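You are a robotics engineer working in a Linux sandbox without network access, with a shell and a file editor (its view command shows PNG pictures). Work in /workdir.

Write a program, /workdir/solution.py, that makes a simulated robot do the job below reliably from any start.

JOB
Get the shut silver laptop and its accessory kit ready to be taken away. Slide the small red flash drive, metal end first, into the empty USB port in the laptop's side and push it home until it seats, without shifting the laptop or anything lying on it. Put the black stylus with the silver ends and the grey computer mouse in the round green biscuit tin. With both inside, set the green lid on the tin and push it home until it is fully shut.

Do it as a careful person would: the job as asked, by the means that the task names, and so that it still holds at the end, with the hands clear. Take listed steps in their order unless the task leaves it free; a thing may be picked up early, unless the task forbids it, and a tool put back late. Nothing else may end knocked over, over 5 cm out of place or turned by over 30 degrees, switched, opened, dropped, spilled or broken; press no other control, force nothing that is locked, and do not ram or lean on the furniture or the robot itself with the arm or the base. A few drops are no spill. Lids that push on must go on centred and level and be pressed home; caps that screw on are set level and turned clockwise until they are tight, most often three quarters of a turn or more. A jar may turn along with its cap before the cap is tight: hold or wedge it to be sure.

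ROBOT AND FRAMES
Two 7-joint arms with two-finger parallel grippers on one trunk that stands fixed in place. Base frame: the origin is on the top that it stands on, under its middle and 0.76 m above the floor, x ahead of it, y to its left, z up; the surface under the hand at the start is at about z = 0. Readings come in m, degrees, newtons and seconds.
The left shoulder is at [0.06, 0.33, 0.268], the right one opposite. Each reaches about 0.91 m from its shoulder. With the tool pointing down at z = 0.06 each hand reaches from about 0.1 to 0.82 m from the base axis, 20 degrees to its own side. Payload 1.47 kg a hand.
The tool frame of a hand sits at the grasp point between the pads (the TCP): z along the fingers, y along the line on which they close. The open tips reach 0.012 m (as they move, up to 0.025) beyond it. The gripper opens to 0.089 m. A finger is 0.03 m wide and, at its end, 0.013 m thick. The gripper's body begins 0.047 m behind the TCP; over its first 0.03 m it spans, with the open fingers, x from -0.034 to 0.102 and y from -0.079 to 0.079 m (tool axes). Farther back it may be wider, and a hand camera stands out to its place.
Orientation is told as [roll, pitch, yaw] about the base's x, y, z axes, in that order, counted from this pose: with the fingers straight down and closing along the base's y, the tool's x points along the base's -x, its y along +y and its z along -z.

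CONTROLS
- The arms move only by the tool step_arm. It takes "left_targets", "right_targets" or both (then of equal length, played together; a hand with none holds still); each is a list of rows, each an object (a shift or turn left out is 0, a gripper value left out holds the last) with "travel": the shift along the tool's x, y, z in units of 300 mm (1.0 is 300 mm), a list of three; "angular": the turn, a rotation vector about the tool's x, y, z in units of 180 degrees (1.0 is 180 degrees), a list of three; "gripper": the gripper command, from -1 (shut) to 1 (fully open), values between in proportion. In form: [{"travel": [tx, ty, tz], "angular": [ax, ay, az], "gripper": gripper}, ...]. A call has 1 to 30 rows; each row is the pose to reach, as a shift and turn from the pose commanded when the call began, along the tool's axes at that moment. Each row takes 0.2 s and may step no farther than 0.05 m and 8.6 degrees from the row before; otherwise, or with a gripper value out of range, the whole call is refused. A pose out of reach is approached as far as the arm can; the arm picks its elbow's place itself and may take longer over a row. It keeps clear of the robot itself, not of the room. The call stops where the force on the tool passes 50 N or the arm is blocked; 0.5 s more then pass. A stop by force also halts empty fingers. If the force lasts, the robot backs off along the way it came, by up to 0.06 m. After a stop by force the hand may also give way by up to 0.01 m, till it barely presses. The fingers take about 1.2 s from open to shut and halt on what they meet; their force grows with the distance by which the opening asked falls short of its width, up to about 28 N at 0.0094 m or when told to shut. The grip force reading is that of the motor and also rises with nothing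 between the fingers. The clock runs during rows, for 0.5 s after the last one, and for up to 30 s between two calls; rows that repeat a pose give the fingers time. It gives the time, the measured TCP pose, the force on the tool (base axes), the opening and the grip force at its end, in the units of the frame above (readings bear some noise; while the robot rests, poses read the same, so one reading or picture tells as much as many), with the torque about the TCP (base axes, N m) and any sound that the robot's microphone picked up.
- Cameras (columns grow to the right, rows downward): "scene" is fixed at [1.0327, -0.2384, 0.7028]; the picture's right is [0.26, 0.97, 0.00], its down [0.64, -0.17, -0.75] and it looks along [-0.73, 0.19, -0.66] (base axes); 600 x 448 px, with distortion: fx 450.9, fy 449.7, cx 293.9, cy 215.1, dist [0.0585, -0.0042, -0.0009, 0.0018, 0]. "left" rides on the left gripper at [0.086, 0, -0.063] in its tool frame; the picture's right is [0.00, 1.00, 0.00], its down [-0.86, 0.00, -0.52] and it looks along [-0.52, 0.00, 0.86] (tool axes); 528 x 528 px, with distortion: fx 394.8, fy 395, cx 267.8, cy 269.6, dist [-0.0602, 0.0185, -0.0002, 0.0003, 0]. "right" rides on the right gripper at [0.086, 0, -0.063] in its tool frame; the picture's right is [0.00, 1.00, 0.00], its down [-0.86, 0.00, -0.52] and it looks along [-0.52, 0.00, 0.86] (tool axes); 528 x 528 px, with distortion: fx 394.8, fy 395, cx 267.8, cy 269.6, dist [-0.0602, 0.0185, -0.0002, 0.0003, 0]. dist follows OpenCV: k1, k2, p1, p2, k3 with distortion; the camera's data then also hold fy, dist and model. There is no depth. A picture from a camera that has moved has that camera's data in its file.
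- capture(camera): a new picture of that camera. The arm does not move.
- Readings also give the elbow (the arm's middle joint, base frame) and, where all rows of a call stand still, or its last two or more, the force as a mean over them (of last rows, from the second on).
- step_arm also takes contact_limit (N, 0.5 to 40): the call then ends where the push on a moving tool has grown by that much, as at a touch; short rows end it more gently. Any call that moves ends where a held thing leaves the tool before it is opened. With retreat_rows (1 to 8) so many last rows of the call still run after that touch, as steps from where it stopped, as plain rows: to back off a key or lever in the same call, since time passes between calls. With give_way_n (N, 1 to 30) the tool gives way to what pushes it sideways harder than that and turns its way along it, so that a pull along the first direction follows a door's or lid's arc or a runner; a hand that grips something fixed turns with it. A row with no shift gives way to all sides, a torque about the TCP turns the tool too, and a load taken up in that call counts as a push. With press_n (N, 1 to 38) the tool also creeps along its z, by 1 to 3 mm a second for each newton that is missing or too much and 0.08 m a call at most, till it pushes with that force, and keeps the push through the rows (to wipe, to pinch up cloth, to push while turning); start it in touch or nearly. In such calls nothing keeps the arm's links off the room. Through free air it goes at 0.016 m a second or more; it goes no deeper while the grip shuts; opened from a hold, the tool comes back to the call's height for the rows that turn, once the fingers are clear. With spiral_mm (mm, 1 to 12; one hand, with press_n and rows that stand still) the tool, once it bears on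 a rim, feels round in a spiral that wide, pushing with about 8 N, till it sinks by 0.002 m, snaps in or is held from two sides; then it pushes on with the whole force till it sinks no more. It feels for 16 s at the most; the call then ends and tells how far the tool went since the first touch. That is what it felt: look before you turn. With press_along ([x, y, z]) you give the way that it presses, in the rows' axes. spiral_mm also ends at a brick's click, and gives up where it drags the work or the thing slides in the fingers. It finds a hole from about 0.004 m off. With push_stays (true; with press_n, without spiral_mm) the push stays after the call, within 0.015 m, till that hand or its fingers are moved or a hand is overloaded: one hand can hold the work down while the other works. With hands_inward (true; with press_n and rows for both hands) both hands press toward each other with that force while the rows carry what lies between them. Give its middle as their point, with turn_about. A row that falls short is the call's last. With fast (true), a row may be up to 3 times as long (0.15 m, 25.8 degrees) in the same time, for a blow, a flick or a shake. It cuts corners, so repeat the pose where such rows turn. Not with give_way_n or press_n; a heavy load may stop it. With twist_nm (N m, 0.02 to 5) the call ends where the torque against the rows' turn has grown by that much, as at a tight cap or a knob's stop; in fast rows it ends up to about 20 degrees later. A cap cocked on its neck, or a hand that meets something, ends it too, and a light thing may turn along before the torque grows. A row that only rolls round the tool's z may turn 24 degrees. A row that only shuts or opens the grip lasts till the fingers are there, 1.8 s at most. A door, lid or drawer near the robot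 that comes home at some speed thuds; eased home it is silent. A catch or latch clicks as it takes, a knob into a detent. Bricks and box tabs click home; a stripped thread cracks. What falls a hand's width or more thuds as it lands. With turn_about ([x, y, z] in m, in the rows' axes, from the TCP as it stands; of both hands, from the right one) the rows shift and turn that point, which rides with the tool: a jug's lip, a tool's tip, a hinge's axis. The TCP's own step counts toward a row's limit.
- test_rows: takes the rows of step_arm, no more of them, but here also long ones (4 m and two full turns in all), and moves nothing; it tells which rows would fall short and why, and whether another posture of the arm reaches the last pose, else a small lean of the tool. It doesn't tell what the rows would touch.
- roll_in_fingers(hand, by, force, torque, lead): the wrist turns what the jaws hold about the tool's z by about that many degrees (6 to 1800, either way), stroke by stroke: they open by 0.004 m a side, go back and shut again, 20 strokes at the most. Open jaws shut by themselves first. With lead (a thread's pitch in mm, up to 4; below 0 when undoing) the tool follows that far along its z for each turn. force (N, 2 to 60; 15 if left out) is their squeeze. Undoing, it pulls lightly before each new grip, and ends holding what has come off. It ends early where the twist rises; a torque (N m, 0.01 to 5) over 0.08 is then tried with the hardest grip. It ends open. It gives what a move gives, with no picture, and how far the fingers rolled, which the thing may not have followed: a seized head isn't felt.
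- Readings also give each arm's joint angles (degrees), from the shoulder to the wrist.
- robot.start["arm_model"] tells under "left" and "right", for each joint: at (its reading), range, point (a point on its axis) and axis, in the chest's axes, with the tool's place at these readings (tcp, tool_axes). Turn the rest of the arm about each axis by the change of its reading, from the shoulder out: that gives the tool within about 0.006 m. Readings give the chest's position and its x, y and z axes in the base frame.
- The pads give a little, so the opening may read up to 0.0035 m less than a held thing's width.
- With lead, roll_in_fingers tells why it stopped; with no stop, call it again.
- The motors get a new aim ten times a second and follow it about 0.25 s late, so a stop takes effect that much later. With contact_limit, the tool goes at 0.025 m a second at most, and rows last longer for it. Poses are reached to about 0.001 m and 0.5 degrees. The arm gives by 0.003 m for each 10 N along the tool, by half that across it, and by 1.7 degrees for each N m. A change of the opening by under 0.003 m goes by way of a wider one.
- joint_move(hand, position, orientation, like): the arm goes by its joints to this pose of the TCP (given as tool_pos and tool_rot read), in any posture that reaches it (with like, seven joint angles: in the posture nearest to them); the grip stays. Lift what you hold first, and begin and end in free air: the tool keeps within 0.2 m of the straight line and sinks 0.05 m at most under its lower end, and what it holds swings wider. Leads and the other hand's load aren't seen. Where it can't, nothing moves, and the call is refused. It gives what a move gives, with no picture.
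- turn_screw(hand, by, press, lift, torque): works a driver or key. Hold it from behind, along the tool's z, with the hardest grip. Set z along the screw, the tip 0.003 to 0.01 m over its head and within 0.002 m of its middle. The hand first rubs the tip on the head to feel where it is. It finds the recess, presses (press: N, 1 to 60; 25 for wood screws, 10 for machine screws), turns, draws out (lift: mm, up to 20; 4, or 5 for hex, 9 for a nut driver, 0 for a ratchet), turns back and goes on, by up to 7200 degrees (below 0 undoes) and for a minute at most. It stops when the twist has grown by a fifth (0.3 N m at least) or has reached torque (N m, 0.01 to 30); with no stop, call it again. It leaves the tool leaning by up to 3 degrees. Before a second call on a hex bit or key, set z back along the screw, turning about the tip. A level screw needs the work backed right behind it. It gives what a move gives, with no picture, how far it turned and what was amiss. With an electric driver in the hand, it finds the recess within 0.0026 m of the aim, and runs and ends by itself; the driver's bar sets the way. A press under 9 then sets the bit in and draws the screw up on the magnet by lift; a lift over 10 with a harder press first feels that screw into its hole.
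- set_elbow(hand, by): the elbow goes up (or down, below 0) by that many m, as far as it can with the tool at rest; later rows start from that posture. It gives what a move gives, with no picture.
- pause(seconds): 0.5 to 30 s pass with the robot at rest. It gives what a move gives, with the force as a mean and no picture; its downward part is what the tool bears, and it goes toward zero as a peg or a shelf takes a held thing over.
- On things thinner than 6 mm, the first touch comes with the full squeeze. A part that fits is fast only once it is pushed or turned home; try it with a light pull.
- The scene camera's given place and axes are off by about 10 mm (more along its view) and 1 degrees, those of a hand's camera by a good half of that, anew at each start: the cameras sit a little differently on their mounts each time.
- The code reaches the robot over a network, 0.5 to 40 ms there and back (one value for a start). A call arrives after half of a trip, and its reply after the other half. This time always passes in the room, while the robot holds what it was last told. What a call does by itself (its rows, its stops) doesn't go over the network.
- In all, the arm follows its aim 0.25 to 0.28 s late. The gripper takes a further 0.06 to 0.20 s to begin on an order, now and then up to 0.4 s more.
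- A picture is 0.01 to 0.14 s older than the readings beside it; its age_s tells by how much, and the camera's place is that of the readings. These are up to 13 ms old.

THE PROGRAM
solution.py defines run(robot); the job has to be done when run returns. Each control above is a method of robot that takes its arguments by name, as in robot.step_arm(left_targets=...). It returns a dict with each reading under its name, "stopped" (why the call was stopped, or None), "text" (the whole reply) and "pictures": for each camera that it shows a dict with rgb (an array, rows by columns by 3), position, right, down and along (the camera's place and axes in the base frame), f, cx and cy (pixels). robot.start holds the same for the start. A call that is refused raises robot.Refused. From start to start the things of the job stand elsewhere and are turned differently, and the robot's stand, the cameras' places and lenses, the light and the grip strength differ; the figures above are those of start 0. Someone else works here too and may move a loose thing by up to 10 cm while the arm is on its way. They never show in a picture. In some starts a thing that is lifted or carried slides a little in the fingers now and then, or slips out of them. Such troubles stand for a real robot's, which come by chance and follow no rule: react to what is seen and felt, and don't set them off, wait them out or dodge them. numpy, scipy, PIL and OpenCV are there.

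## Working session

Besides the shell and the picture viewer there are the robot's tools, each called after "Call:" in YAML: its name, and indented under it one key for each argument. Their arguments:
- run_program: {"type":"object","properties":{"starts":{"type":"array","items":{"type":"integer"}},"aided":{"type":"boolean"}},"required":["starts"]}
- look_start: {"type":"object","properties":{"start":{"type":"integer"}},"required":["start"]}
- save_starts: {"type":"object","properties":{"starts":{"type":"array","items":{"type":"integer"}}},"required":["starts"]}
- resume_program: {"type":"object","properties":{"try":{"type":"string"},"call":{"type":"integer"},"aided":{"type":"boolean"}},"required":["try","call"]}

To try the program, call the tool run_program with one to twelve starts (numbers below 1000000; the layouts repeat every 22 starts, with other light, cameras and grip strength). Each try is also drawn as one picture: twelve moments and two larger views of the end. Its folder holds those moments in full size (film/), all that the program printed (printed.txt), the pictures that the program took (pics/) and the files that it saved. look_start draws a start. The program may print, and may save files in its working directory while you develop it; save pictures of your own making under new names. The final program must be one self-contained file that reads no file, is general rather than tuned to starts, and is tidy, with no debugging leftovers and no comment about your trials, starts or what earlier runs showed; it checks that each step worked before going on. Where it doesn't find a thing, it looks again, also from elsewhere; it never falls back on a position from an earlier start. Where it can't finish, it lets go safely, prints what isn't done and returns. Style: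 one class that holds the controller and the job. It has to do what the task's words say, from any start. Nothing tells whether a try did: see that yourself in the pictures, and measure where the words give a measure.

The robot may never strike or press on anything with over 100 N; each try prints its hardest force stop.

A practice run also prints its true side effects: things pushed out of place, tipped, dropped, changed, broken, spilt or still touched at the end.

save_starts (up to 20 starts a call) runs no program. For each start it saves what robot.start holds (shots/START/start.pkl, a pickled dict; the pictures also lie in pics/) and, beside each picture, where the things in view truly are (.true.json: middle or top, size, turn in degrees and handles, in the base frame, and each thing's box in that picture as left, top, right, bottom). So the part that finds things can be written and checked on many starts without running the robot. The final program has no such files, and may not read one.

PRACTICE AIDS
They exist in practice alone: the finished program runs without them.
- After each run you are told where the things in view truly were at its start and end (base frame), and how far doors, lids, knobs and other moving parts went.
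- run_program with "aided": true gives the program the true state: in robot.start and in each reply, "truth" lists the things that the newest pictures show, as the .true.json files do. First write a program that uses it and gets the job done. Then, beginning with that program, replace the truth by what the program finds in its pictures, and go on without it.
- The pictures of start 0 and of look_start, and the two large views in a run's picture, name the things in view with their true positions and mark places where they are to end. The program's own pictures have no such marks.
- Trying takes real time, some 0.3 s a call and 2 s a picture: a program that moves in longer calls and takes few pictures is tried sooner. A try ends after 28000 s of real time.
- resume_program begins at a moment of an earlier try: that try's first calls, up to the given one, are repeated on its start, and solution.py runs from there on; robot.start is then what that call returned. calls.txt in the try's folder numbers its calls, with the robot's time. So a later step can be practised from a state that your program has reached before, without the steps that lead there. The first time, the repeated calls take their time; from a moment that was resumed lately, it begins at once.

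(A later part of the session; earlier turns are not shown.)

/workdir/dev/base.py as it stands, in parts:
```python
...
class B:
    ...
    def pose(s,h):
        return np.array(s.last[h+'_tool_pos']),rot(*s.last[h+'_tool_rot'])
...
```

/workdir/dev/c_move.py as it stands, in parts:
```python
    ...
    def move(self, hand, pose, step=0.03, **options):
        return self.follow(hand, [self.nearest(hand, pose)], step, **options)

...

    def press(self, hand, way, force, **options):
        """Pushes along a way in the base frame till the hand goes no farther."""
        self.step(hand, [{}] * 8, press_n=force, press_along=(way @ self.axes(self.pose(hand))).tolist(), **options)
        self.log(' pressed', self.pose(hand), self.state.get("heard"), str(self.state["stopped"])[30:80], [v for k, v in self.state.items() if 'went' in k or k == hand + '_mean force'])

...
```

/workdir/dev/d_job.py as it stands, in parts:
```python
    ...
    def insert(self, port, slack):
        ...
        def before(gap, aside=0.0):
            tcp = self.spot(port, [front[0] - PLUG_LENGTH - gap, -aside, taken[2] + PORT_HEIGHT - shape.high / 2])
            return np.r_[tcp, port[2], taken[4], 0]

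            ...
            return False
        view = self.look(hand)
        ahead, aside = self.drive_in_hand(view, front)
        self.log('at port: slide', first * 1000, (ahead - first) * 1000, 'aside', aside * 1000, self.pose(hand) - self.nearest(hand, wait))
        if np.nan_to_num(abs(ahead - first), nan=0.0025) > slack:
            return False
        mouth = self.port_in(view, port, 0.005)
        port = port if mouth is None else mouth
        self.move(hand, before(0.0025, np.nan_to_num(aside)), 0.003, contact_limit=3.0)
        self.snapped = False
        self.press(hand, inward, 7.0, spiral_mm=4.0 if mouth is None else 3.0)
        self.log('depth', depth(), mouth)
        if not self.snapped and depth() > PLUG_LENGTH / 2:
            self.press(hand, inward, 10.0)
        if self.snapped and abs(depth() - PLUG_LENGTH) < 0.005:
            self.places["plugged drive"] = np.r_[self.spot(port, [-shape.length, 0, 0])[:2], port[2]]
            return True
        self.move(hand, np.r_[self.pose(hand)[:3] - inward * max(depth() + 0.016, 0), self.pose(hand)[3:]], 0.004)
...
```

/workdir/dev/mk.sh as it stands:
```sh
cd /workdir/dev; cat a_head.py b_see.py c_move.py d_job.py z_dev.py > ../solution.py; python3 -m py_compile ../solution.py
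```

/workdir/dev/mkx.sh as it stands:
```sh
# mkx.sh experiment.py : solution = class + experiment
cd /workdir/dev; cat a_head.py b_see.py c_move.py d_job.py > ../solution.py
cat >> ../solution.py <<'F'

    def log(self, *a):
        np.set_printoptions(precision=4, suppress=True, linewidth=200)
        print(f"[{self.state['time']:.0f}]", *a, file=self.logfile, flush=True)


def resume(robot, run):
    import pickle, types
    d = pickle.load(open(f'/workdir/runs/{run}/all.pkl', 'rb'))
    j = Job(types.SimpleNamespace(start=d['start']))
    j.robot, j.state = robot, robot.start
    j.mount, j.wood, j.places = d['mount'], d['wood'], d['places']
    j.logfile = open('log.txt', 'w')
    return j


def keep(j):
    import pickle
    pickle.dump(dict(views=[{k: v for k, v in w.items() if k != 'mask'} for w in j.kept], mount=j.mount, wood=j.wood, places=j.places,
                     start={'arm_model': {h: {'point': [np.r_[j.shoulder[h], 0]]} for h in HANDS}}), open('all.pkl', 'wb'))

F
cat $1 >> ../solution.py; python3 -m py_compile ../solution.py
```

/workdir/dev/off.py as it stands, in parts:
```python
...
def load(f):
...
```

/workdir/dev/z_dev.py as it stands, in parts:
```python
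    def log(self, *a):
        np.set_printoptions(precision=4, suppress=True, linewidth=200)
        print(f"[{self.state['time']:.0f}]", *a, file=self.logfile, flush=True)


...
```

View /workdir/dev/s_1148.png

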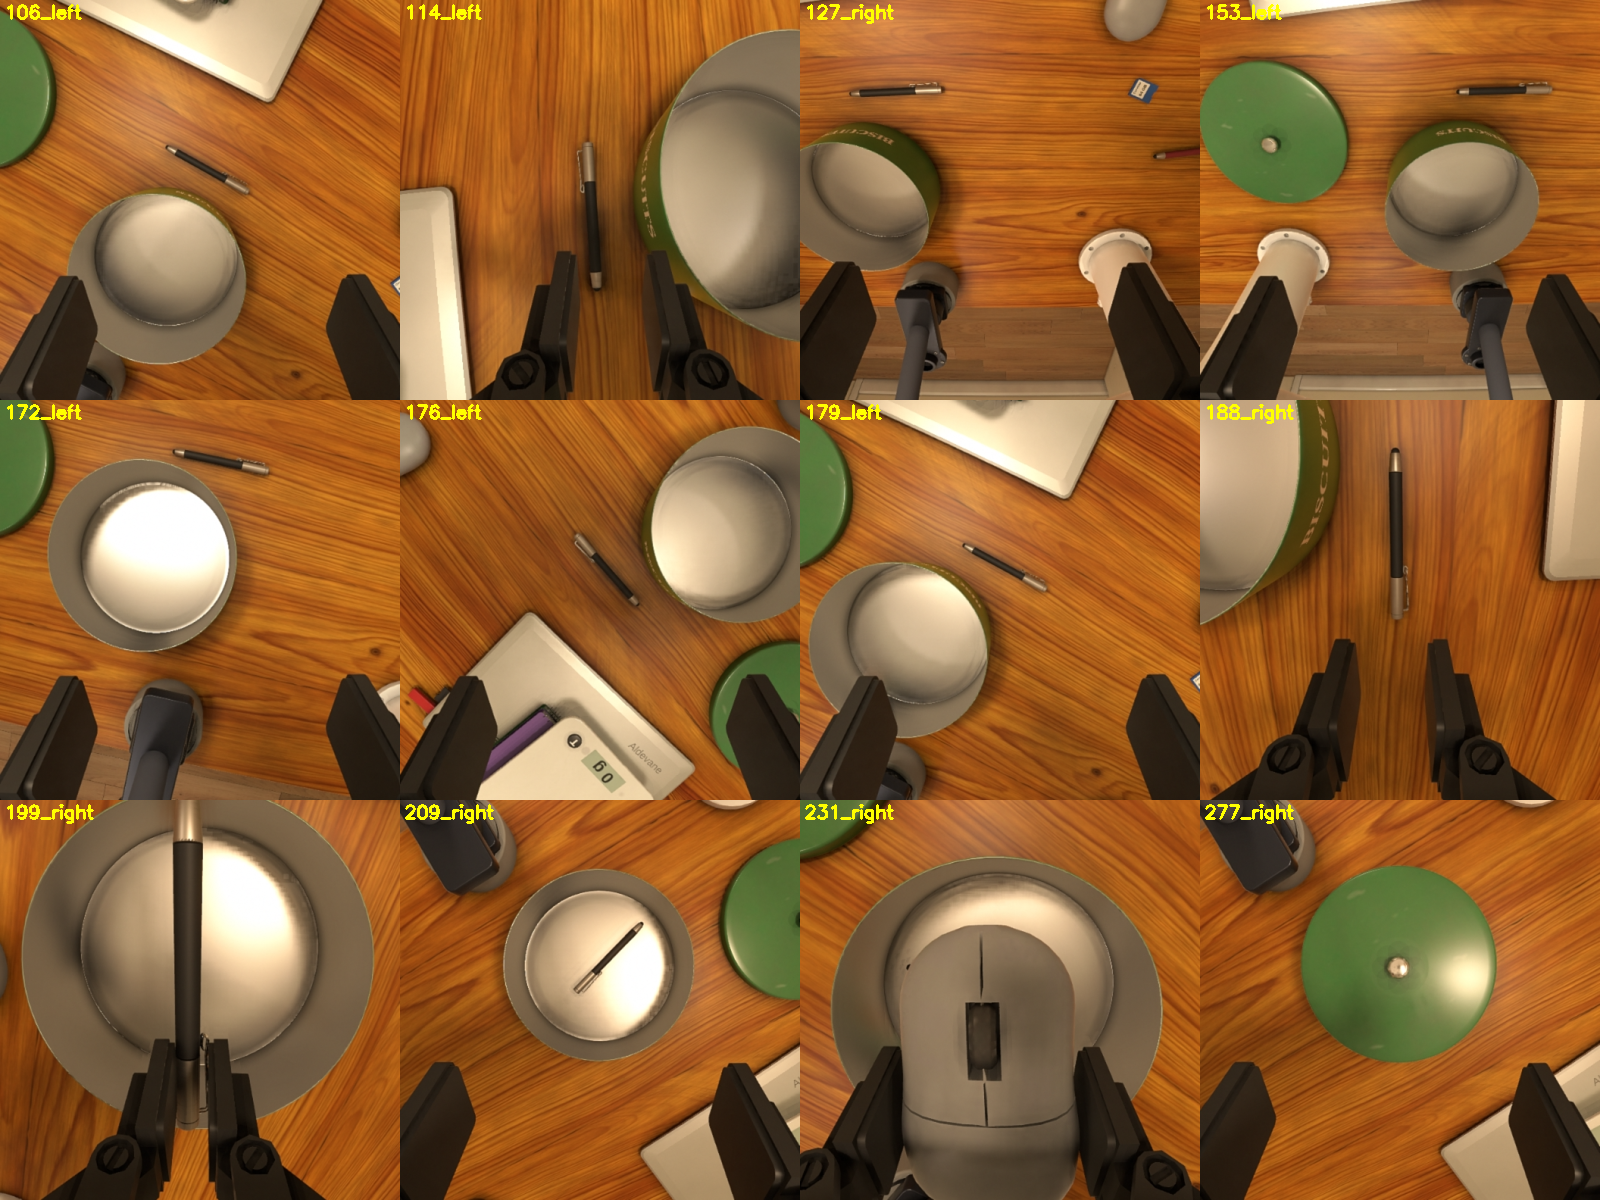

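View /workdir/dev/s_1155.png

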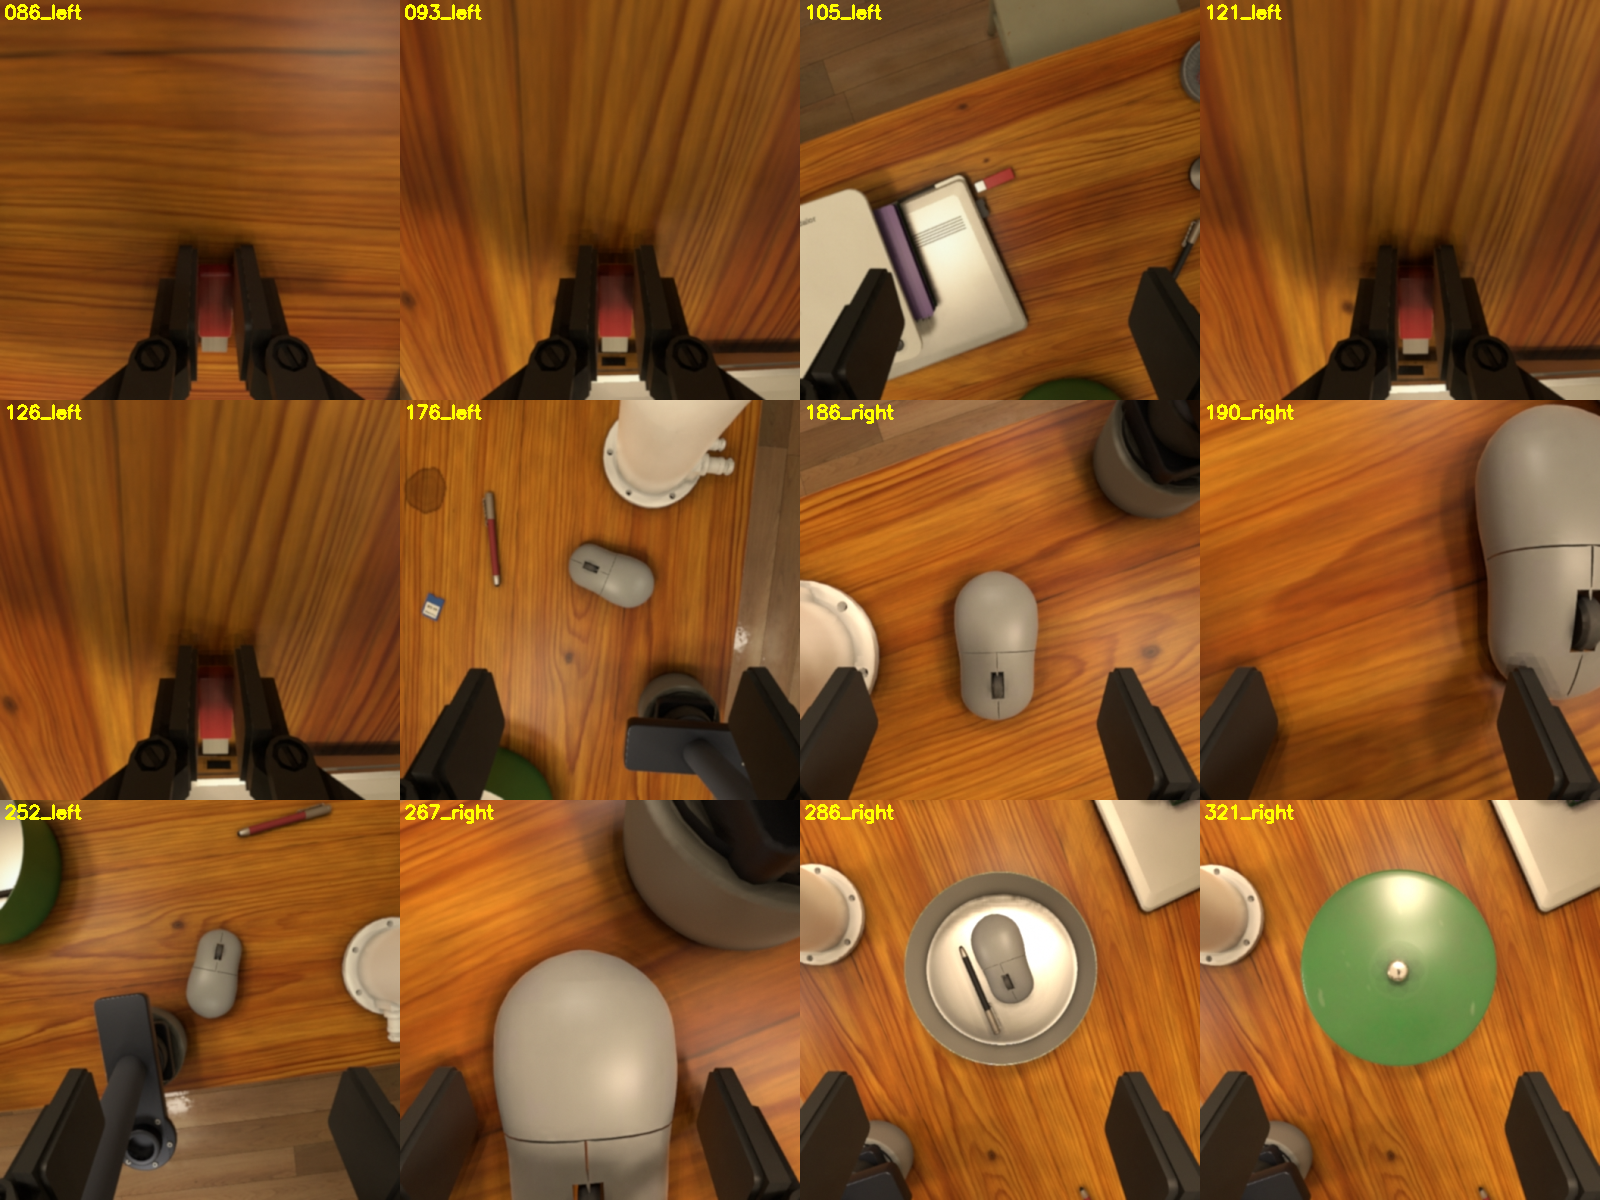

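```bash
cd /workdir && cp solution.py dev/final_056.py && sed -n 60,80p runs/056_start1155/calls.txt | awk '{printf "%s:%s:%s  ", $1,$2,$4} END {print ""}'; cat > solution.py <<'E'
import numpy as np
def run(robot):
    r = robot.capture(camera='left')
    print({k: robot.start[k] for k in ('left_tool_pos','left_tool_rot','left_grip_width')})
    for t in r['truth']:
        if any(w in str(t.get('name', t)) for w in ('drive','port','laptop')): print(t)
E
```

```text
60:92.5:joint_move  61:92.5:test_rows  62:94.0:step_arm  63:95.0:pause  64:95.0:capture  65:100.2:step_arm  66:102.2:step_arm  67:103.2:pause  68:103.2:capture  69:105.1:step_arm  70:106.1:pause  71:106.1:capture  72:106.1:test_rows  73:110.5:step_arm  74:116.1:step_arm  75:117.6:step_arm  76:118.6:pause  77:118.6:capture  78:120.2:step_arm  79:137.5:step_arm  80:138.8:step_arm  
```

Call:
resume_program:
  try: "056_start1155"
  call: 78
  aided: true

```text
start 1155: the program ran to its end; ended at 120 s after 1 calls; force stops 0; side effects: spare drive is still touched; picture: runs/057_start1155/film.png
truly, at the start (base frame, m): stylus middle [0.472, -0.045, 0.005], turned -41.0 degrees; computer mouse middle [0.102, -0.176, 0.019], turned -108.0 degrees; biscuit tin middle [0.257, 0.177, 0.043], turned 174.0 degrees; kitchen scale tare button middle [0.503, 0.335, 0.06], slid to -0.0 (shut 0.0, open 0.002); kitchen scale middle [0.589, 0.39, 0.053], turned -90.0 degrees; lid middle [0.28, 0.51, 0.017], turned -90.0 degrees; notebook middle [0.59, 0.39, 0.037], turned 0.0 degrees; pencil middle [0.669, -0.144, 0.089], turned -9.0 degrees; laptop lid middle [0.548, 0.35, 0.014], turned to -0.0 degrees (shut 0.0, open 105.0); notebook middle [0.59, 0.39, 0.025], turned 0.0 degrees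; laptop middle [0.55, 0.35, 0.007], turned -85.0 degrees; stylus stand middle [0.575, -0.11, 0.025], turned -90.0 degrees; pen middle [0.683, -0.172, 0.075], turned 49.0 degrees; flash drive middle [0.486, 0.08, 0.004], turned -90.0 degrees; mug middle [0.48, -0.21, 0.053], turned 115.0 degrees; marker pen middle [0.697, -0.133, 0.072], turned 37.0 degrees
truly, at the end (base frame, m): stylus middle [0.472, -0.045, 0.005], turned -41.0 degrees; computer mouse middle [0.102, -0.176, 0.019], turned -108.0 degrees; biscuit tin middle [0.257, 0.177, 0.043], turned 174.0 degrees; flash drive middle [0.653, 0.167, 0.007], turned 5.0 degrees; memory card middle [0.625, 0.198, 0.009], turned 5.0 degrees; laptop middle [0.55, 0.35, 0.007], turned -85.0 degrees; laptop lid middle [0.548, 0.35, 0.014], turned to -0.0 degrees (shut 0.0, open 105.0); kitchen scale tare button middle [0.503, 0.335, 0.06], slid to -0.0 (shut 0.0, open 0.002); notebook middle [0.59, 0.39, 0.037], turned 0.0 degrees; kitchen scale middle [0.589, 0.39, 0.053], turned -90.0 degrees; stylus stand middle [0.575, -0.11, 0.025], turned -90.0 degrees; marker pen middle [0.697, -0.133, 0.072], turned 37.0 degrees; pen middle [0.719, -0.128, 0.075], turned -132.0 degrees; pencil middle [0.669, -0.144, 0.089], turned -9.0 degrees; pen pot middle [0.7, -0.149, 0.049], turned -70.0 degrees; mug middle [0.48, -0.21, 0.053], turned 115.0 degrees
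truly, parts that move: kitchen scale tare button slides from 0 (shut) to 2 (open) mm: -0 at the start, -0 to -0 on the way, -0 at the end; laptop lid turns from 0 (shut) to 105 (open) degrees: -0 at the start, -0 to -0 on the way, -0 at the end
{'left_tool_pos': [0.6549, 0.147, 0.029], 'left_tool_rot': [0.2, -0.3, 94.7], 'left_grip_width': 0.0146}
{'name': 'flash drive', 'centre': [0.653, 0.167, 0.007], 'size': [0.015, 0.007, 0.052], 'yaw': 5.0, 'tilt': 90, 'foot_top_z': [0.004, 0.011]}
{'name': 'laptop', 'centre': [0.55, 0.35, 0.007], 'size': [0.325, 0.227, 0.014], 'yaw': -85.0, 'tilt': 0, 'foot_top_z': [0.0, 0.015]}
{'name': 'laptop lid', 'centre': [0.548, 0.35, 0.014], 'handles': [[0.436, 0.34, 0.01]], 'moves': 'turns', 'axis': [-0.09, 1.0, 0.0], 'pivot': [0.66, 0.36, 0.009], 'now': -0.0, 'shut_open': [0.0, 105.0]}
```

```bash
cd /workdir && cp dev/final_056.py solution.py
```

```text
(no output)
```

```bash
cd /workdir && python3 - <<'E'
import json,glob
for d in sorted(glob.glob('runs/05[36]_*')):
    out=[]
    for f in sorted(glob.glob(d+'/pics/*.json'))[17:40]:
        j=json.load(open(f))
        if j['position'][2]<0.097 and abs(j['along'][2]+0.86)<0.03: out.append(f"{f.split('/')[-1][:3]}:{(j['position'][2]-0.063)*1000:.1f}")
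    print(d[-4:],' '.join(out))
E
grep -h -A3 "at port" runs/04[0-8]_*/log.txt 2>/dev/null | grep -e "at port" -e depth -e pressed | cut -c1-170 | head -70
```

```text
1134 080:24.7 084:25.0 093:29.3
1135 083:24.8 087:25.5 094:31.9 115:24.8 118:25.2 124:29.5
1136 080:25.0 084:25.4 091:29.1
1137 083:25.3 087:25.4 096:32.9 117:25.6 120:25.5 126:30.6
1138 083:25.3 087:25.8 096:31.3 126:25.9 129:26.0 138:32.1 165:25.2 169:25.6 177:31.4 196:25.1 200:25.1 205:31.3
1139 083:25.8 086:25.7 094:31.4
1140 083:25.7 087:25.6 096:31.6
1141 083:25.4 087:25.8 096:32.5 117:25.4 120:25.5 126:31.1
1142 083:24.8 087:25.2 096:30.8 117:25.5 120:25.6 126:30.9
1143 083:25.2 087:26.2 094:31.8 115:24.9 118:25.4 124:31.1
1144 080:24.8 084:25.2 093:31.0 120:25.2 123:25.5 132:32.2
1145 079:25.0 083:25.1 092:31.3 115:25.0 118:25.4 124:31.3
1146 080:24.5 084:24.9 091:30.2
1147 080:24.8 084:25.2 091:29.0 112:26.0 115:25.8 121:30.6
1148 083:25.0 087:25.3 096:31.7
1149 083:24.9 087:25.3 096:30.9
1150 082:24.9 086:25.3 093:31.6
1151 080:25.3 084:25.4 091:32.4 114:25.4 117:25.8 123:31.6
1152 083:24.8 087:25.3 096:32.6
1153 083:24.9 087:25.4 096:31.4
1154 083:24.8 087:25.1 096:32.2
1155 082:24.7 086:25.0 093:31.7 118:25.1 121:25.5 126:31.9
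[135] at port: slide -0.5824241311425219 0.4074241381425214 aside 0.869576481106368 [-0.0007 -0.0002 -0.0009  0.1671  0.      0.1   ]
[139]  pressed [ 0.6053  0.0129  0.0309 94.8     0.4     0.    ] snap it sank and bears again, or is held from two sides [[1.0, -2.77, -0.78], [-0.0001, 0.0008, -0.0001]]
[139] depth 0.01087401722602032 [ 0.6016  0.0461 95.0329]
[137] at port: slide -1.6198484085304001 0.6798609503465726 aside 0.35236017873245323 [ 0.0009 -0.0024 -0.0004 -0.0035 -0.      0.    ]
[143]  pressed [ 0.6553  0.164   0.031  95.      0.3     0.1   ] snap it sank and bears again, or is held from two sides [[0.47, -4.2, -0.67], [0.0002, 0.012, -0.0005]]
[143] depth 0.011746675331037055 [ 0.6519  0.1969 95.0035]
[135] at port: slide -0.75364020360691 -1.2253892303891516 aside 0.7687503481075205 [-0.0006  0.0006  0.0011  0.0114  0.1    -0.1   ]
[170] at port: slide -0.20721130237579868 0.5035488664313724 aside 0.4043346596052786 [ 0.0002  0.0005  0.0001 -0.2886  0.     -0.1   ]
[176]  pressed [ 0.6549 -0.24    0.0312 94.3     0.6     0.4   ] snap  it sank and bears again, or is held from two side [[0.57, -4.57, 0.35], [-0.0024, 0.012, -0.0007]]
[176] depth 0.011161647710964567 [ 0.6521 -0.2054 94.9886]
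[142] at port: slide -1.9993643154358163 1.5628581519196871 aside 1.1536196783896797 [ 0.0006  0.0001 -0.0016 -0.0606  0.1     0.1   ]
[175] at port: slide 0.2414497780626849 -0.9168357754221756 aside 1.4077250272605057 [ 0.0007 -0.0007  0.0004  0.0394 -0.1    -0.1   ]
[181]  pressed [ 0.6551  0.1625  0.0311 94.8    -0.1     0.4   ] snap it sank and bears again, or is held from two sides [[0.75, -4.63, 0.51], [-0.0021, 0.0118, 0.0]]
[181] depth 0.011080361322673628 [ 0.6516  0.1957 94.9606]
[137] at port: slide -0.5570079340736287 -0.8904493030264063 aside 0.6407610547177426 [ 0.      0.0003  0.0007 -0.4143 -0.2     0.3   ]
[141]  pressed [ 0.6552  0.0632  0.0311 94.9     0.3    -0.1   ] snap it sank and bears again, or is held from two sides [[0.68, -3.38, -0.36], [-0.0012, 0.0119, -0.0002]
[141] depth 0.012379830061092353 [ 0.6527  0.0953 95.0143]
[146] at port: slide -0.9396301408760933 -0.21920427469735262 aside 0.586567629974789 [-0.0004  0.0004  0.0011 -0.1633 -0.1    -0.2   ]
[152]  pressed [ 0.6055 -0.0888  0.0309 95.      0.3    -0.2   ] snap  it sank and bears again, or is held from two side [[-0.6, -4.42, 0.89], [-0.001, 0.0119, -0.0007]]
[152] depth 0.012012339596103094 [ 0.6015 -0.055  94.9633]
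[146] at port: slide -1.1585927016875022 1.1644758555455619 aside 0.9831381750070644 [-0.0012  0.0006 -0.0004  0.1964 -0.1    -0.1   ]
[180] at port: slide -0.586896899500334 -0.056457138288568416 aside 0.4432248074844234 [ 0.0008 -0.0008  0.0004 -0.0036 -0.1    -0.2   ]
[189]  pressed [ 0.6559 -0.0373  0.0312 95.      0.7    -1.4   ] snap  it sank and bears again, or is held from two side [[-0.71, -5.65, 0.64], [-0.0006, 0.0124, 0.0014]]
[189] depth 0.011877835898690025 [ 0.6518 -0.0053 94.9036]
[145] at port: slide -0.775970705706097 -0.3305334382377148 aside 0.6211227638626103 [-0.0011 -0.0006  0.0014  0.1868  0.      0.1   ]
[150]  pressed [ 0.6052  0.1115  0.0312 94.9     0.1     0.1   ] snap it sank and bears again, or is held from two sides [[0.66, -3.4, -0.37], [-0.001, 0.0119, 0.0004]]
[150] depth 0.011651463644638984 [ 0.602   0.1454 95.0132]
[146] at port: slide -1.1652844894716943 -1.3470219947150834 aside -0.2286512918552004 [-0.0001  0.      0.0003  0.2869  0.      0.1   ]
[181] at port: slide 0.13256489324057447 -0.2639199413970856 aside -0.10703781786732026 [ 0.0006 -0.0006  0.0004  0.0869  0.     -0.1   ]
[185]  pressed [ 0.6553 -0.0377  0.031  94.8     0.6    -0.1   ] snap  it sank and bears again, or is held from two side [[-0.41, -2.91, 0.83], [-0.0004, 0.0008, 0.0001]]
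[185] depth 0.010699573358047904 [ 0.6526 -0.0035 95.0131]
[144] at port: slide -0.8369714670056615 -2.8023622987004706 aside -0.4614817527715615 [-0.     -0.0002  0.0005 -0.2335  0.1     0.    ]
[178] at port: slide -1.2099593917698732 0.6849594127698722 aside -1.1339566769288716 [-0.0004 -0.0003  0.0004  0.1665  0.1     0.    ]
[182]  pressed [ 0.6553 -0.0382  0.031  95.     -0.2     0.    ] snap  it sank and bears again, or is held from two side [[-0.61, -2.49, 0.48], [-0.0003, 0.0007, 0.0001]]
[182] depth 0.01197920147000302 [ 0.6533 -0.0052 95.0335]
[145] at port: slide -1.0544995411597815 -3.7961321507894596 aside 1.0860201954221649 [ 0.0006  0.0002 -0.0012 -0.0484  0.2    -0.2   ]
[179] at port: slide -0.36610002765459576 -0.7803074830316638 aside 1.218939721572507 [ 0.      0.0004  0.0003  0.1516 -0.2    -0.1   ]
[183]  pressed [ 0.6553 -0.0376  0.0312 94.9     0.2     0.    ] snap  it sank and bears again, or is held from two side [[-0.84, -2.65, 0.66], [-0.0005, 0.0007, 0.0002]]
[183] depth 0.011758691315774691 [ 0.6517 -0.0053 95.0484]
[137] at port: slide -0.5249999790000012 -0.5077135237920197 aside 0.008444007892902616 [ 0.0007 -0.0003  0.0004 -0.0112 -0.      0.2   ]
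[144]  pressed [ 0.6563  0.0616  0.0313 95.8     1.2    -0.4   ] snap it sank and bears again, or is held from two sides [[-0.09, -5.16, -0.7], [0.0015, 0.0126, 0.0]]
[144] depth 0.01258646573300988 [ 0.6518  0.0951 95.0112]
[122] at port: slide 0.5132350777019902 0.017559576266539693 aside 1.1704994589986757 [-0.0004  0.0011  0.0002  0.0257  0.2     0.    ]
[128]  pressed [ 0.655  -0.1401  0.031  94.5     0.1     0.2   ] snap  it sank and bears again, or is held from two side [[0.39, -4.69, 0.59], [-0.0019, 0.0119, -0.0002]]
[128] depth 0.010209443665486229 [ 0.6511 -0.1052 94.8743]
[117] at port: slide -1.4586370735780223 -0.6467297235443656 aside 0.1903018669211314 [ 0.0005  0.0007 -0.0002 -0.3678 -0.1     0.    ]
[121]  pressed [ 0.6552 -0.2358  0.0314 94.9     0.     -0.3   ] snap  it sank and bears again, or is held from two side [[-0.04, -2.4, 0.07], [0.0001, 0.0007, 0.0]]
[121] depth 0.012557388585177172 [ 0.6521 -0.2044 94.9678]
[174] at port: slide -0.9607327701596255 0.43573279115962443 aside 0.3402698843151165 [ 0.0007 -0.0004  0.0018 -0.0589  0.1     0.2   ]
[180]  pressed [ 0.6553  0.0649  0.0311 94.9     0.5    -0.4   ] snap it sank and bears again, or is held from two sides [[0.4, -4.36, -0.1], [-0.0001, 0.0121, 0.0002]]
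[180] depth 0.011370262568561232 [ 0.6528  0.097  95.0589]
[116] at port: slide -2.178012366384957 -2.1078620862902957 aside 0.45911201590675454 [ 0.0003 -0.0014 -0.0009 -0.1184  0.2    -0.2   ]
[147] at port: slide -0.9072743109700264 0.6283025997320668 aside 0.8420034359981402 [-0.0016 -0.0001  0.0003 -0.2184  0.1     0.1   ]
[151]  pressed [ 0.6552  0.063   0.0311 94.9     0.1     0.2   ] snap it sank and bears again, or is held from two sides [[0.89, -3.09, -0.33], [-0.0008, 0.0117, -0.0002]
[151] depth 0.01144196087751034 [ 0.6518  0.0951 94.9184]
[125] at port: slide -0.15118862928936333 -1.1246945162764368 aside 0.1748222796611065 [-0.0019  0.0011  0.001   0.0048 -0.      0.1   ]
[159] at port: slide 0.3056534491385486 0.0606580511336134 aside 0.5190056471499586 [ 0.0006 -0.0007  0.      0.0048  0.     -0.1   ]
[166]  pressed [ 0.6562 -0.0395  0.0322 95.6     0.8    -0.3   ] snap  it sank and bears again, or is held from two side [[-0.55, -5.3, -0.73], [-0.0012, 0.0124, 0.001]]
[166] depth 0.010326956710625317 [ 0.6521 -0.0043 94.9952]
[129] at port: slide -0.41330992478291173 1.0387508453780059 aside 0.4062976590803043 [-0.0004 -0.     -0.0004 -0.2474 -0.      0.    ]
[162] at port: slide 0.02232137570050252 0.17148368688903257 aside 0.6968356924130512 [ 0.0004 -0.0006  0.0015  0.2526 -0.4    -0.2   ]
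[166]  pressed [ 0.6552 -0.0371  0.0308 94.9     0.2     0.2   ] snap  it sank and bears again, or is held from two side [[-0.39, -2.78, 0.69], [-0.0003, 0.0007, -0.0001]
[166] depth 0.01087587819561376 [ 0.6518 -0.0038 94.9474]
[121] at port: slide -1.574999937000002 -0.5838786533630766 aside -0.40088809348993104 [-0.0005 -0.0016 -0.0005  0.2741  0.2     0.1   ]
[125]  pressed [ 0.6547  0.1643  0.0311 94.7     0.2     0.4   ] snap it sank and bears again, or is held from two sides [[0.09, -2.43, -0.52], [-0.0001, 0.0008, 0.0002]]
[125] depth 0.012523163065445056 [ 0.6529  0.196  94.9259]
[113] at port: slide -0.057087303308730304 -1.7845441925269314 aside -0.7202650405538965 [-0.0004 -0.0014 -0.0017  0.0248 -0.1     0.1   ]
[152] at port: slide -0.6486315188168994 -0.21604559617325628 aside -0.36767203153775646 [-0.0004 -0.0002  0.0015  0.1248 -0.4     0.3   ]
[156]  pressed [ 0.6048  0.0136  0.0312 94.8     0.2     0.1   ] snap it sank and bears again, or is held from two sides [[1.25, -2.77, -0.41], [0.0003, 0.0008, 0.0002]]
[156] depth 0.011412268367778844 [ 0.6024  0.0459 94.8752]
```

```bash
cd /workdir && cat > dev/x41.py <<'E'

def run(robot):
    j = resume(robot, '054_start1138')
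    np.set_printoptions(precision=2, suppress=True)
    h = 'left'
    goal = np.array([0.6549, 0.147, 0.0311, 95.0, 0, 0])
    err = lambda: (j.pose(h) - goal) * [1000, 1000, 1000, 1, 1, 1]
    print('start', err())
    for trial in range(6):
        for k in range(4):
            j.move(h, goal, 0.003, contact_limit=3.0)
            print(trial, k, err(), j.state['stopped'])
        j.state = robot.pause(seconds=0.5)
        print('  rest', err())
        j.move(h, goal - [0, 0.0135, 0, 0, 0, 0], 0.003)
        print('  back', err())
E
sh dev/mkx.sh /workdir/dev/x41.py
```

```text
(no output)
```

Call:
resume_program:
  try: "056_start1155"
  call: 78

```text
start 1155: the program ran to its end; ended at 158 s after 36 calls; force stops 0; side effects: spare drive is still touched; picture: runs/058_start1155/film.png
truly, at the start (base frame, m): stylus middle [0.472, -0.045, 0.005], turned -41.0 degrees; computer mouse middle [0.102, -0.176, 0.019], turned -108.0 degrees; biscuit tin middle [0.257, 0.177, 0.043], turned 174.0 degrees; kitchen scale tare button middle [0.503, 0.335, 0.06], slid to -0.0 (shut 0.0, open 0.002); kitchen scale middle [0.589, 0.39, 0.053], turned -90.0 degrees; lid middle [0.28, 0.51, 0.017], turned -90.0 degrees; notebook middle [0.59, 0.39, 0.037], turned 0.0 degrees; pencil middle [0.669, -0.144, 0.089], turned -9.0 degrees; laptop lid middle [0.548, 0.35, 0.014], turned to -0.0 degrees (shut 0.0, open 105.0); notebook middle [0.59, 0.39, 0.025], turned 0.0 degrees; laptop middle [0.55, 0.35, 0.007], turned -85.0 degrees; stylus stand middle [0.575, -0.11, 0.025], turned -90.0 degrees; pen middle [0.683, -0.172, 0.075], turned 49.0 degrees; flash drive middle [0.486, 0.08, 0.004], turned -90.0 degrees; mug middle [0.48, -0.21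, 0.053], turned 115.0 degrees; marker pen middle [0.697, -0.133, 0.072], turned 37.0 degrees
truly, at the end (base frame, m): stylus middle [0.472, -0.045, 0.005], turned -41.0 degrees; computer mouse middle [0.102, -0.176, 0.019], turned -108.0 degrees; biscuit tin middle [0.257, 0.177, 0.043], turned 174.0 degrees; flash drive middle [0.653, 0.155, 0.008], turned 5.0 degrees; memory card middle [0.625, 0.198, 0.009], turned 5.0 degrees; laptop middle [0.55, 0.35, 0.007], turned -85.0 degrees; laptop lid middle [0.548, 0.35, 0.014], turned to -0.0 degrees (shut 0.0, open 105.0); kitchen scale tare button middle [0.503, 0.335, 0.06], slid to -0.0 (shut 0.0, open 0.002); stylus stand middle [0.575, -0.11, 0.025], turned -90.0 degrees; notebook middle [0.59, 0.39, 0.037], turned 0.0 degrees; kitchen scale middle [0.589, 0.39, 0.053], turned -90.0 degrees; marker pen middle [0.697, -0.133, 0.072], turned 37.0 degrees; pen middle [0.719, -0.128, 0.075], turned -132.0 degrees; pencil middle [0.669, -0.144, 0.089], turned -9.0 degrees; pen pot middle [0.7, -0.149, 0.049], turned -70.0 degrees; mug middle [0.48, -0.21, 0.053], turned 115.0 degrees
truly, parts that move: kitchen scale tare button slides from 0 (shut) to 2 (open) mm: -0 at the start, -0 to -0 on the way, -0 at the end; laptop lid turns from 0 (shut) to 105 (open) degrees: -0 at the start, -0 to -0 on the way, -0 at the end
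start [ 0.   0.  -2.1 -0.3 -0.3 -0.2]
0 0 [-0.6 -0.3  0.2  0.2  0.2  0. ] None
0 1 [-0.2  1.3 -0.3  0.2  0.2  0. ] None
0 2 [ 0.6 -1.1  0.6 -0.3 -0.4  0.2] None
0 3 [ 0.5  0.8  0.1  0.1  0.2 -0.1] None
  rest [ 0.4  0.3 -0.1  0.1  0.2 -0.1]
  back [  0.6 -13.5  -0.5   0.1   0.2  -0.1]
1 0 [-1.7  0.4  0.   0.1  0.   0.3] None
1 1 [ 0.4  0.3 -0.4 -0.4 -0.5  0.1] None
1 2 [ 1.  -0.3  0.6  0.1  0.2 -0.2] None
1 3 [ 0.2  0.6 -0.5  0.2  0.1 -0.2] None
  rest [-0.4 -0.1 -0.4  0.1  0.1 -0.2]
  back [ -0.7 -13.6   0.1   0.1  -0.1   0.2]
2 0 [ 2.  -0.9 -0.6  0.2 -0.1  0.2] None
2 1 [-0.5  0.2  1.3 -0.3  0.1 -0.3] None
2 2 [-0.4 -0.3 -0.3  0.   0.   0.1] None
2 3 [-0.6  0.9 -0.5  0.   0.1  0. ] None
  rest [-0.6  1.  -0.3  0.   0.1  0. ]
  back [  0.8 -13.8   0.2   0.    0.    0. ]
3 0 [ 0.2  0.4 -0.2  0.   0.1  0. ] None
3 1 [-0.7 -0.1 -0.3  0.   0.1  0. ] None
3 2 [-0.3 -0.4 -0.5  0.   0.1  0. ] None
3 3 [ 0.8  0.7  0.8  0.  -0.4 -0.2] None
  rest [ 0.9  0.6  0.9  0.  -0.4 -0.2]
  back [  0.2 -14.   -0.4   0.    0.1   0.1]
4 0 [-0.2  0.9  0.2  0.   0.1  0.1] None
4 1 [ 0.2 -0.3  0.   0.   0.1  0. ] None
4 2 [-0.8 -0.4  0.   0.  -0.4 -0.1] None
4 3 [0.4 0.  0.5 0.  0.1 0.1] None
  rest [0.2 0.1 0.2 0.  0.1 0.1]
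  back [  0.4 -13.6  -0.2   0.    0.1   0.1]
5 0 [-0.1  0.1 -0.3  0.   0.1  0.1] None
5 1 [ 0.2 -0.2 -0.5  0.   0.1  0.1] None
5 2 [-0.9 -0.5  0.4  0.  -0.4 -0.1] None
5 3 [ 0.3 -1.4  0.3  0.   0.3 -0.4] None
  rest [ 0.2 -1.4  0.2  0.   0.3 -0.4]
  back [ -0.5 -11.7  -1.1   0.    0.1   0.1]
```

```bash
cd /workdir && cp dev/final_056.py solution.py
```

```text
(no output)
```

```bash
cd /workdir && python3 - <<'E'
p='/workdir/dev/d_job.py'; s=open(p).read()
old="""        self.move(hand, before(0.0025, np.nan_to_num(aside)), 0.003, contact_limit=3.0)
"""
new="""        self.line_up(hand, before(0.0025, np.nan_to_num(aside)), inward)
"""
assert s.count(old)==1
open(p,'w').write(s.replace(old,new))
p='/workdir/dev/c_move.py'; s=open(p).read()
old="""    def press(self, hand, way, force, **options):
"""
new='''    def line_up(self, hand, pose, way):
        """Goes gently to a pose, and again while the hand ends off the line that runs through it along a way."""
        for _ in range(5):
            free = self.move(hand, pose, 0.003, contact_limit=3.0)
            self.log(' line up', (self.pose(hand) - pose)[:3] * 1000, free)
            if not free or np.linalg.norm(np.cross((self.pose(hand) - pose)[:3], way)) < 0.0008:
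                return

'''+old
assert s.count(old)==1
open(p,'w').write(s.replace(old,new))
E
sh dev/mk.sh
```

```text
(no output)
```

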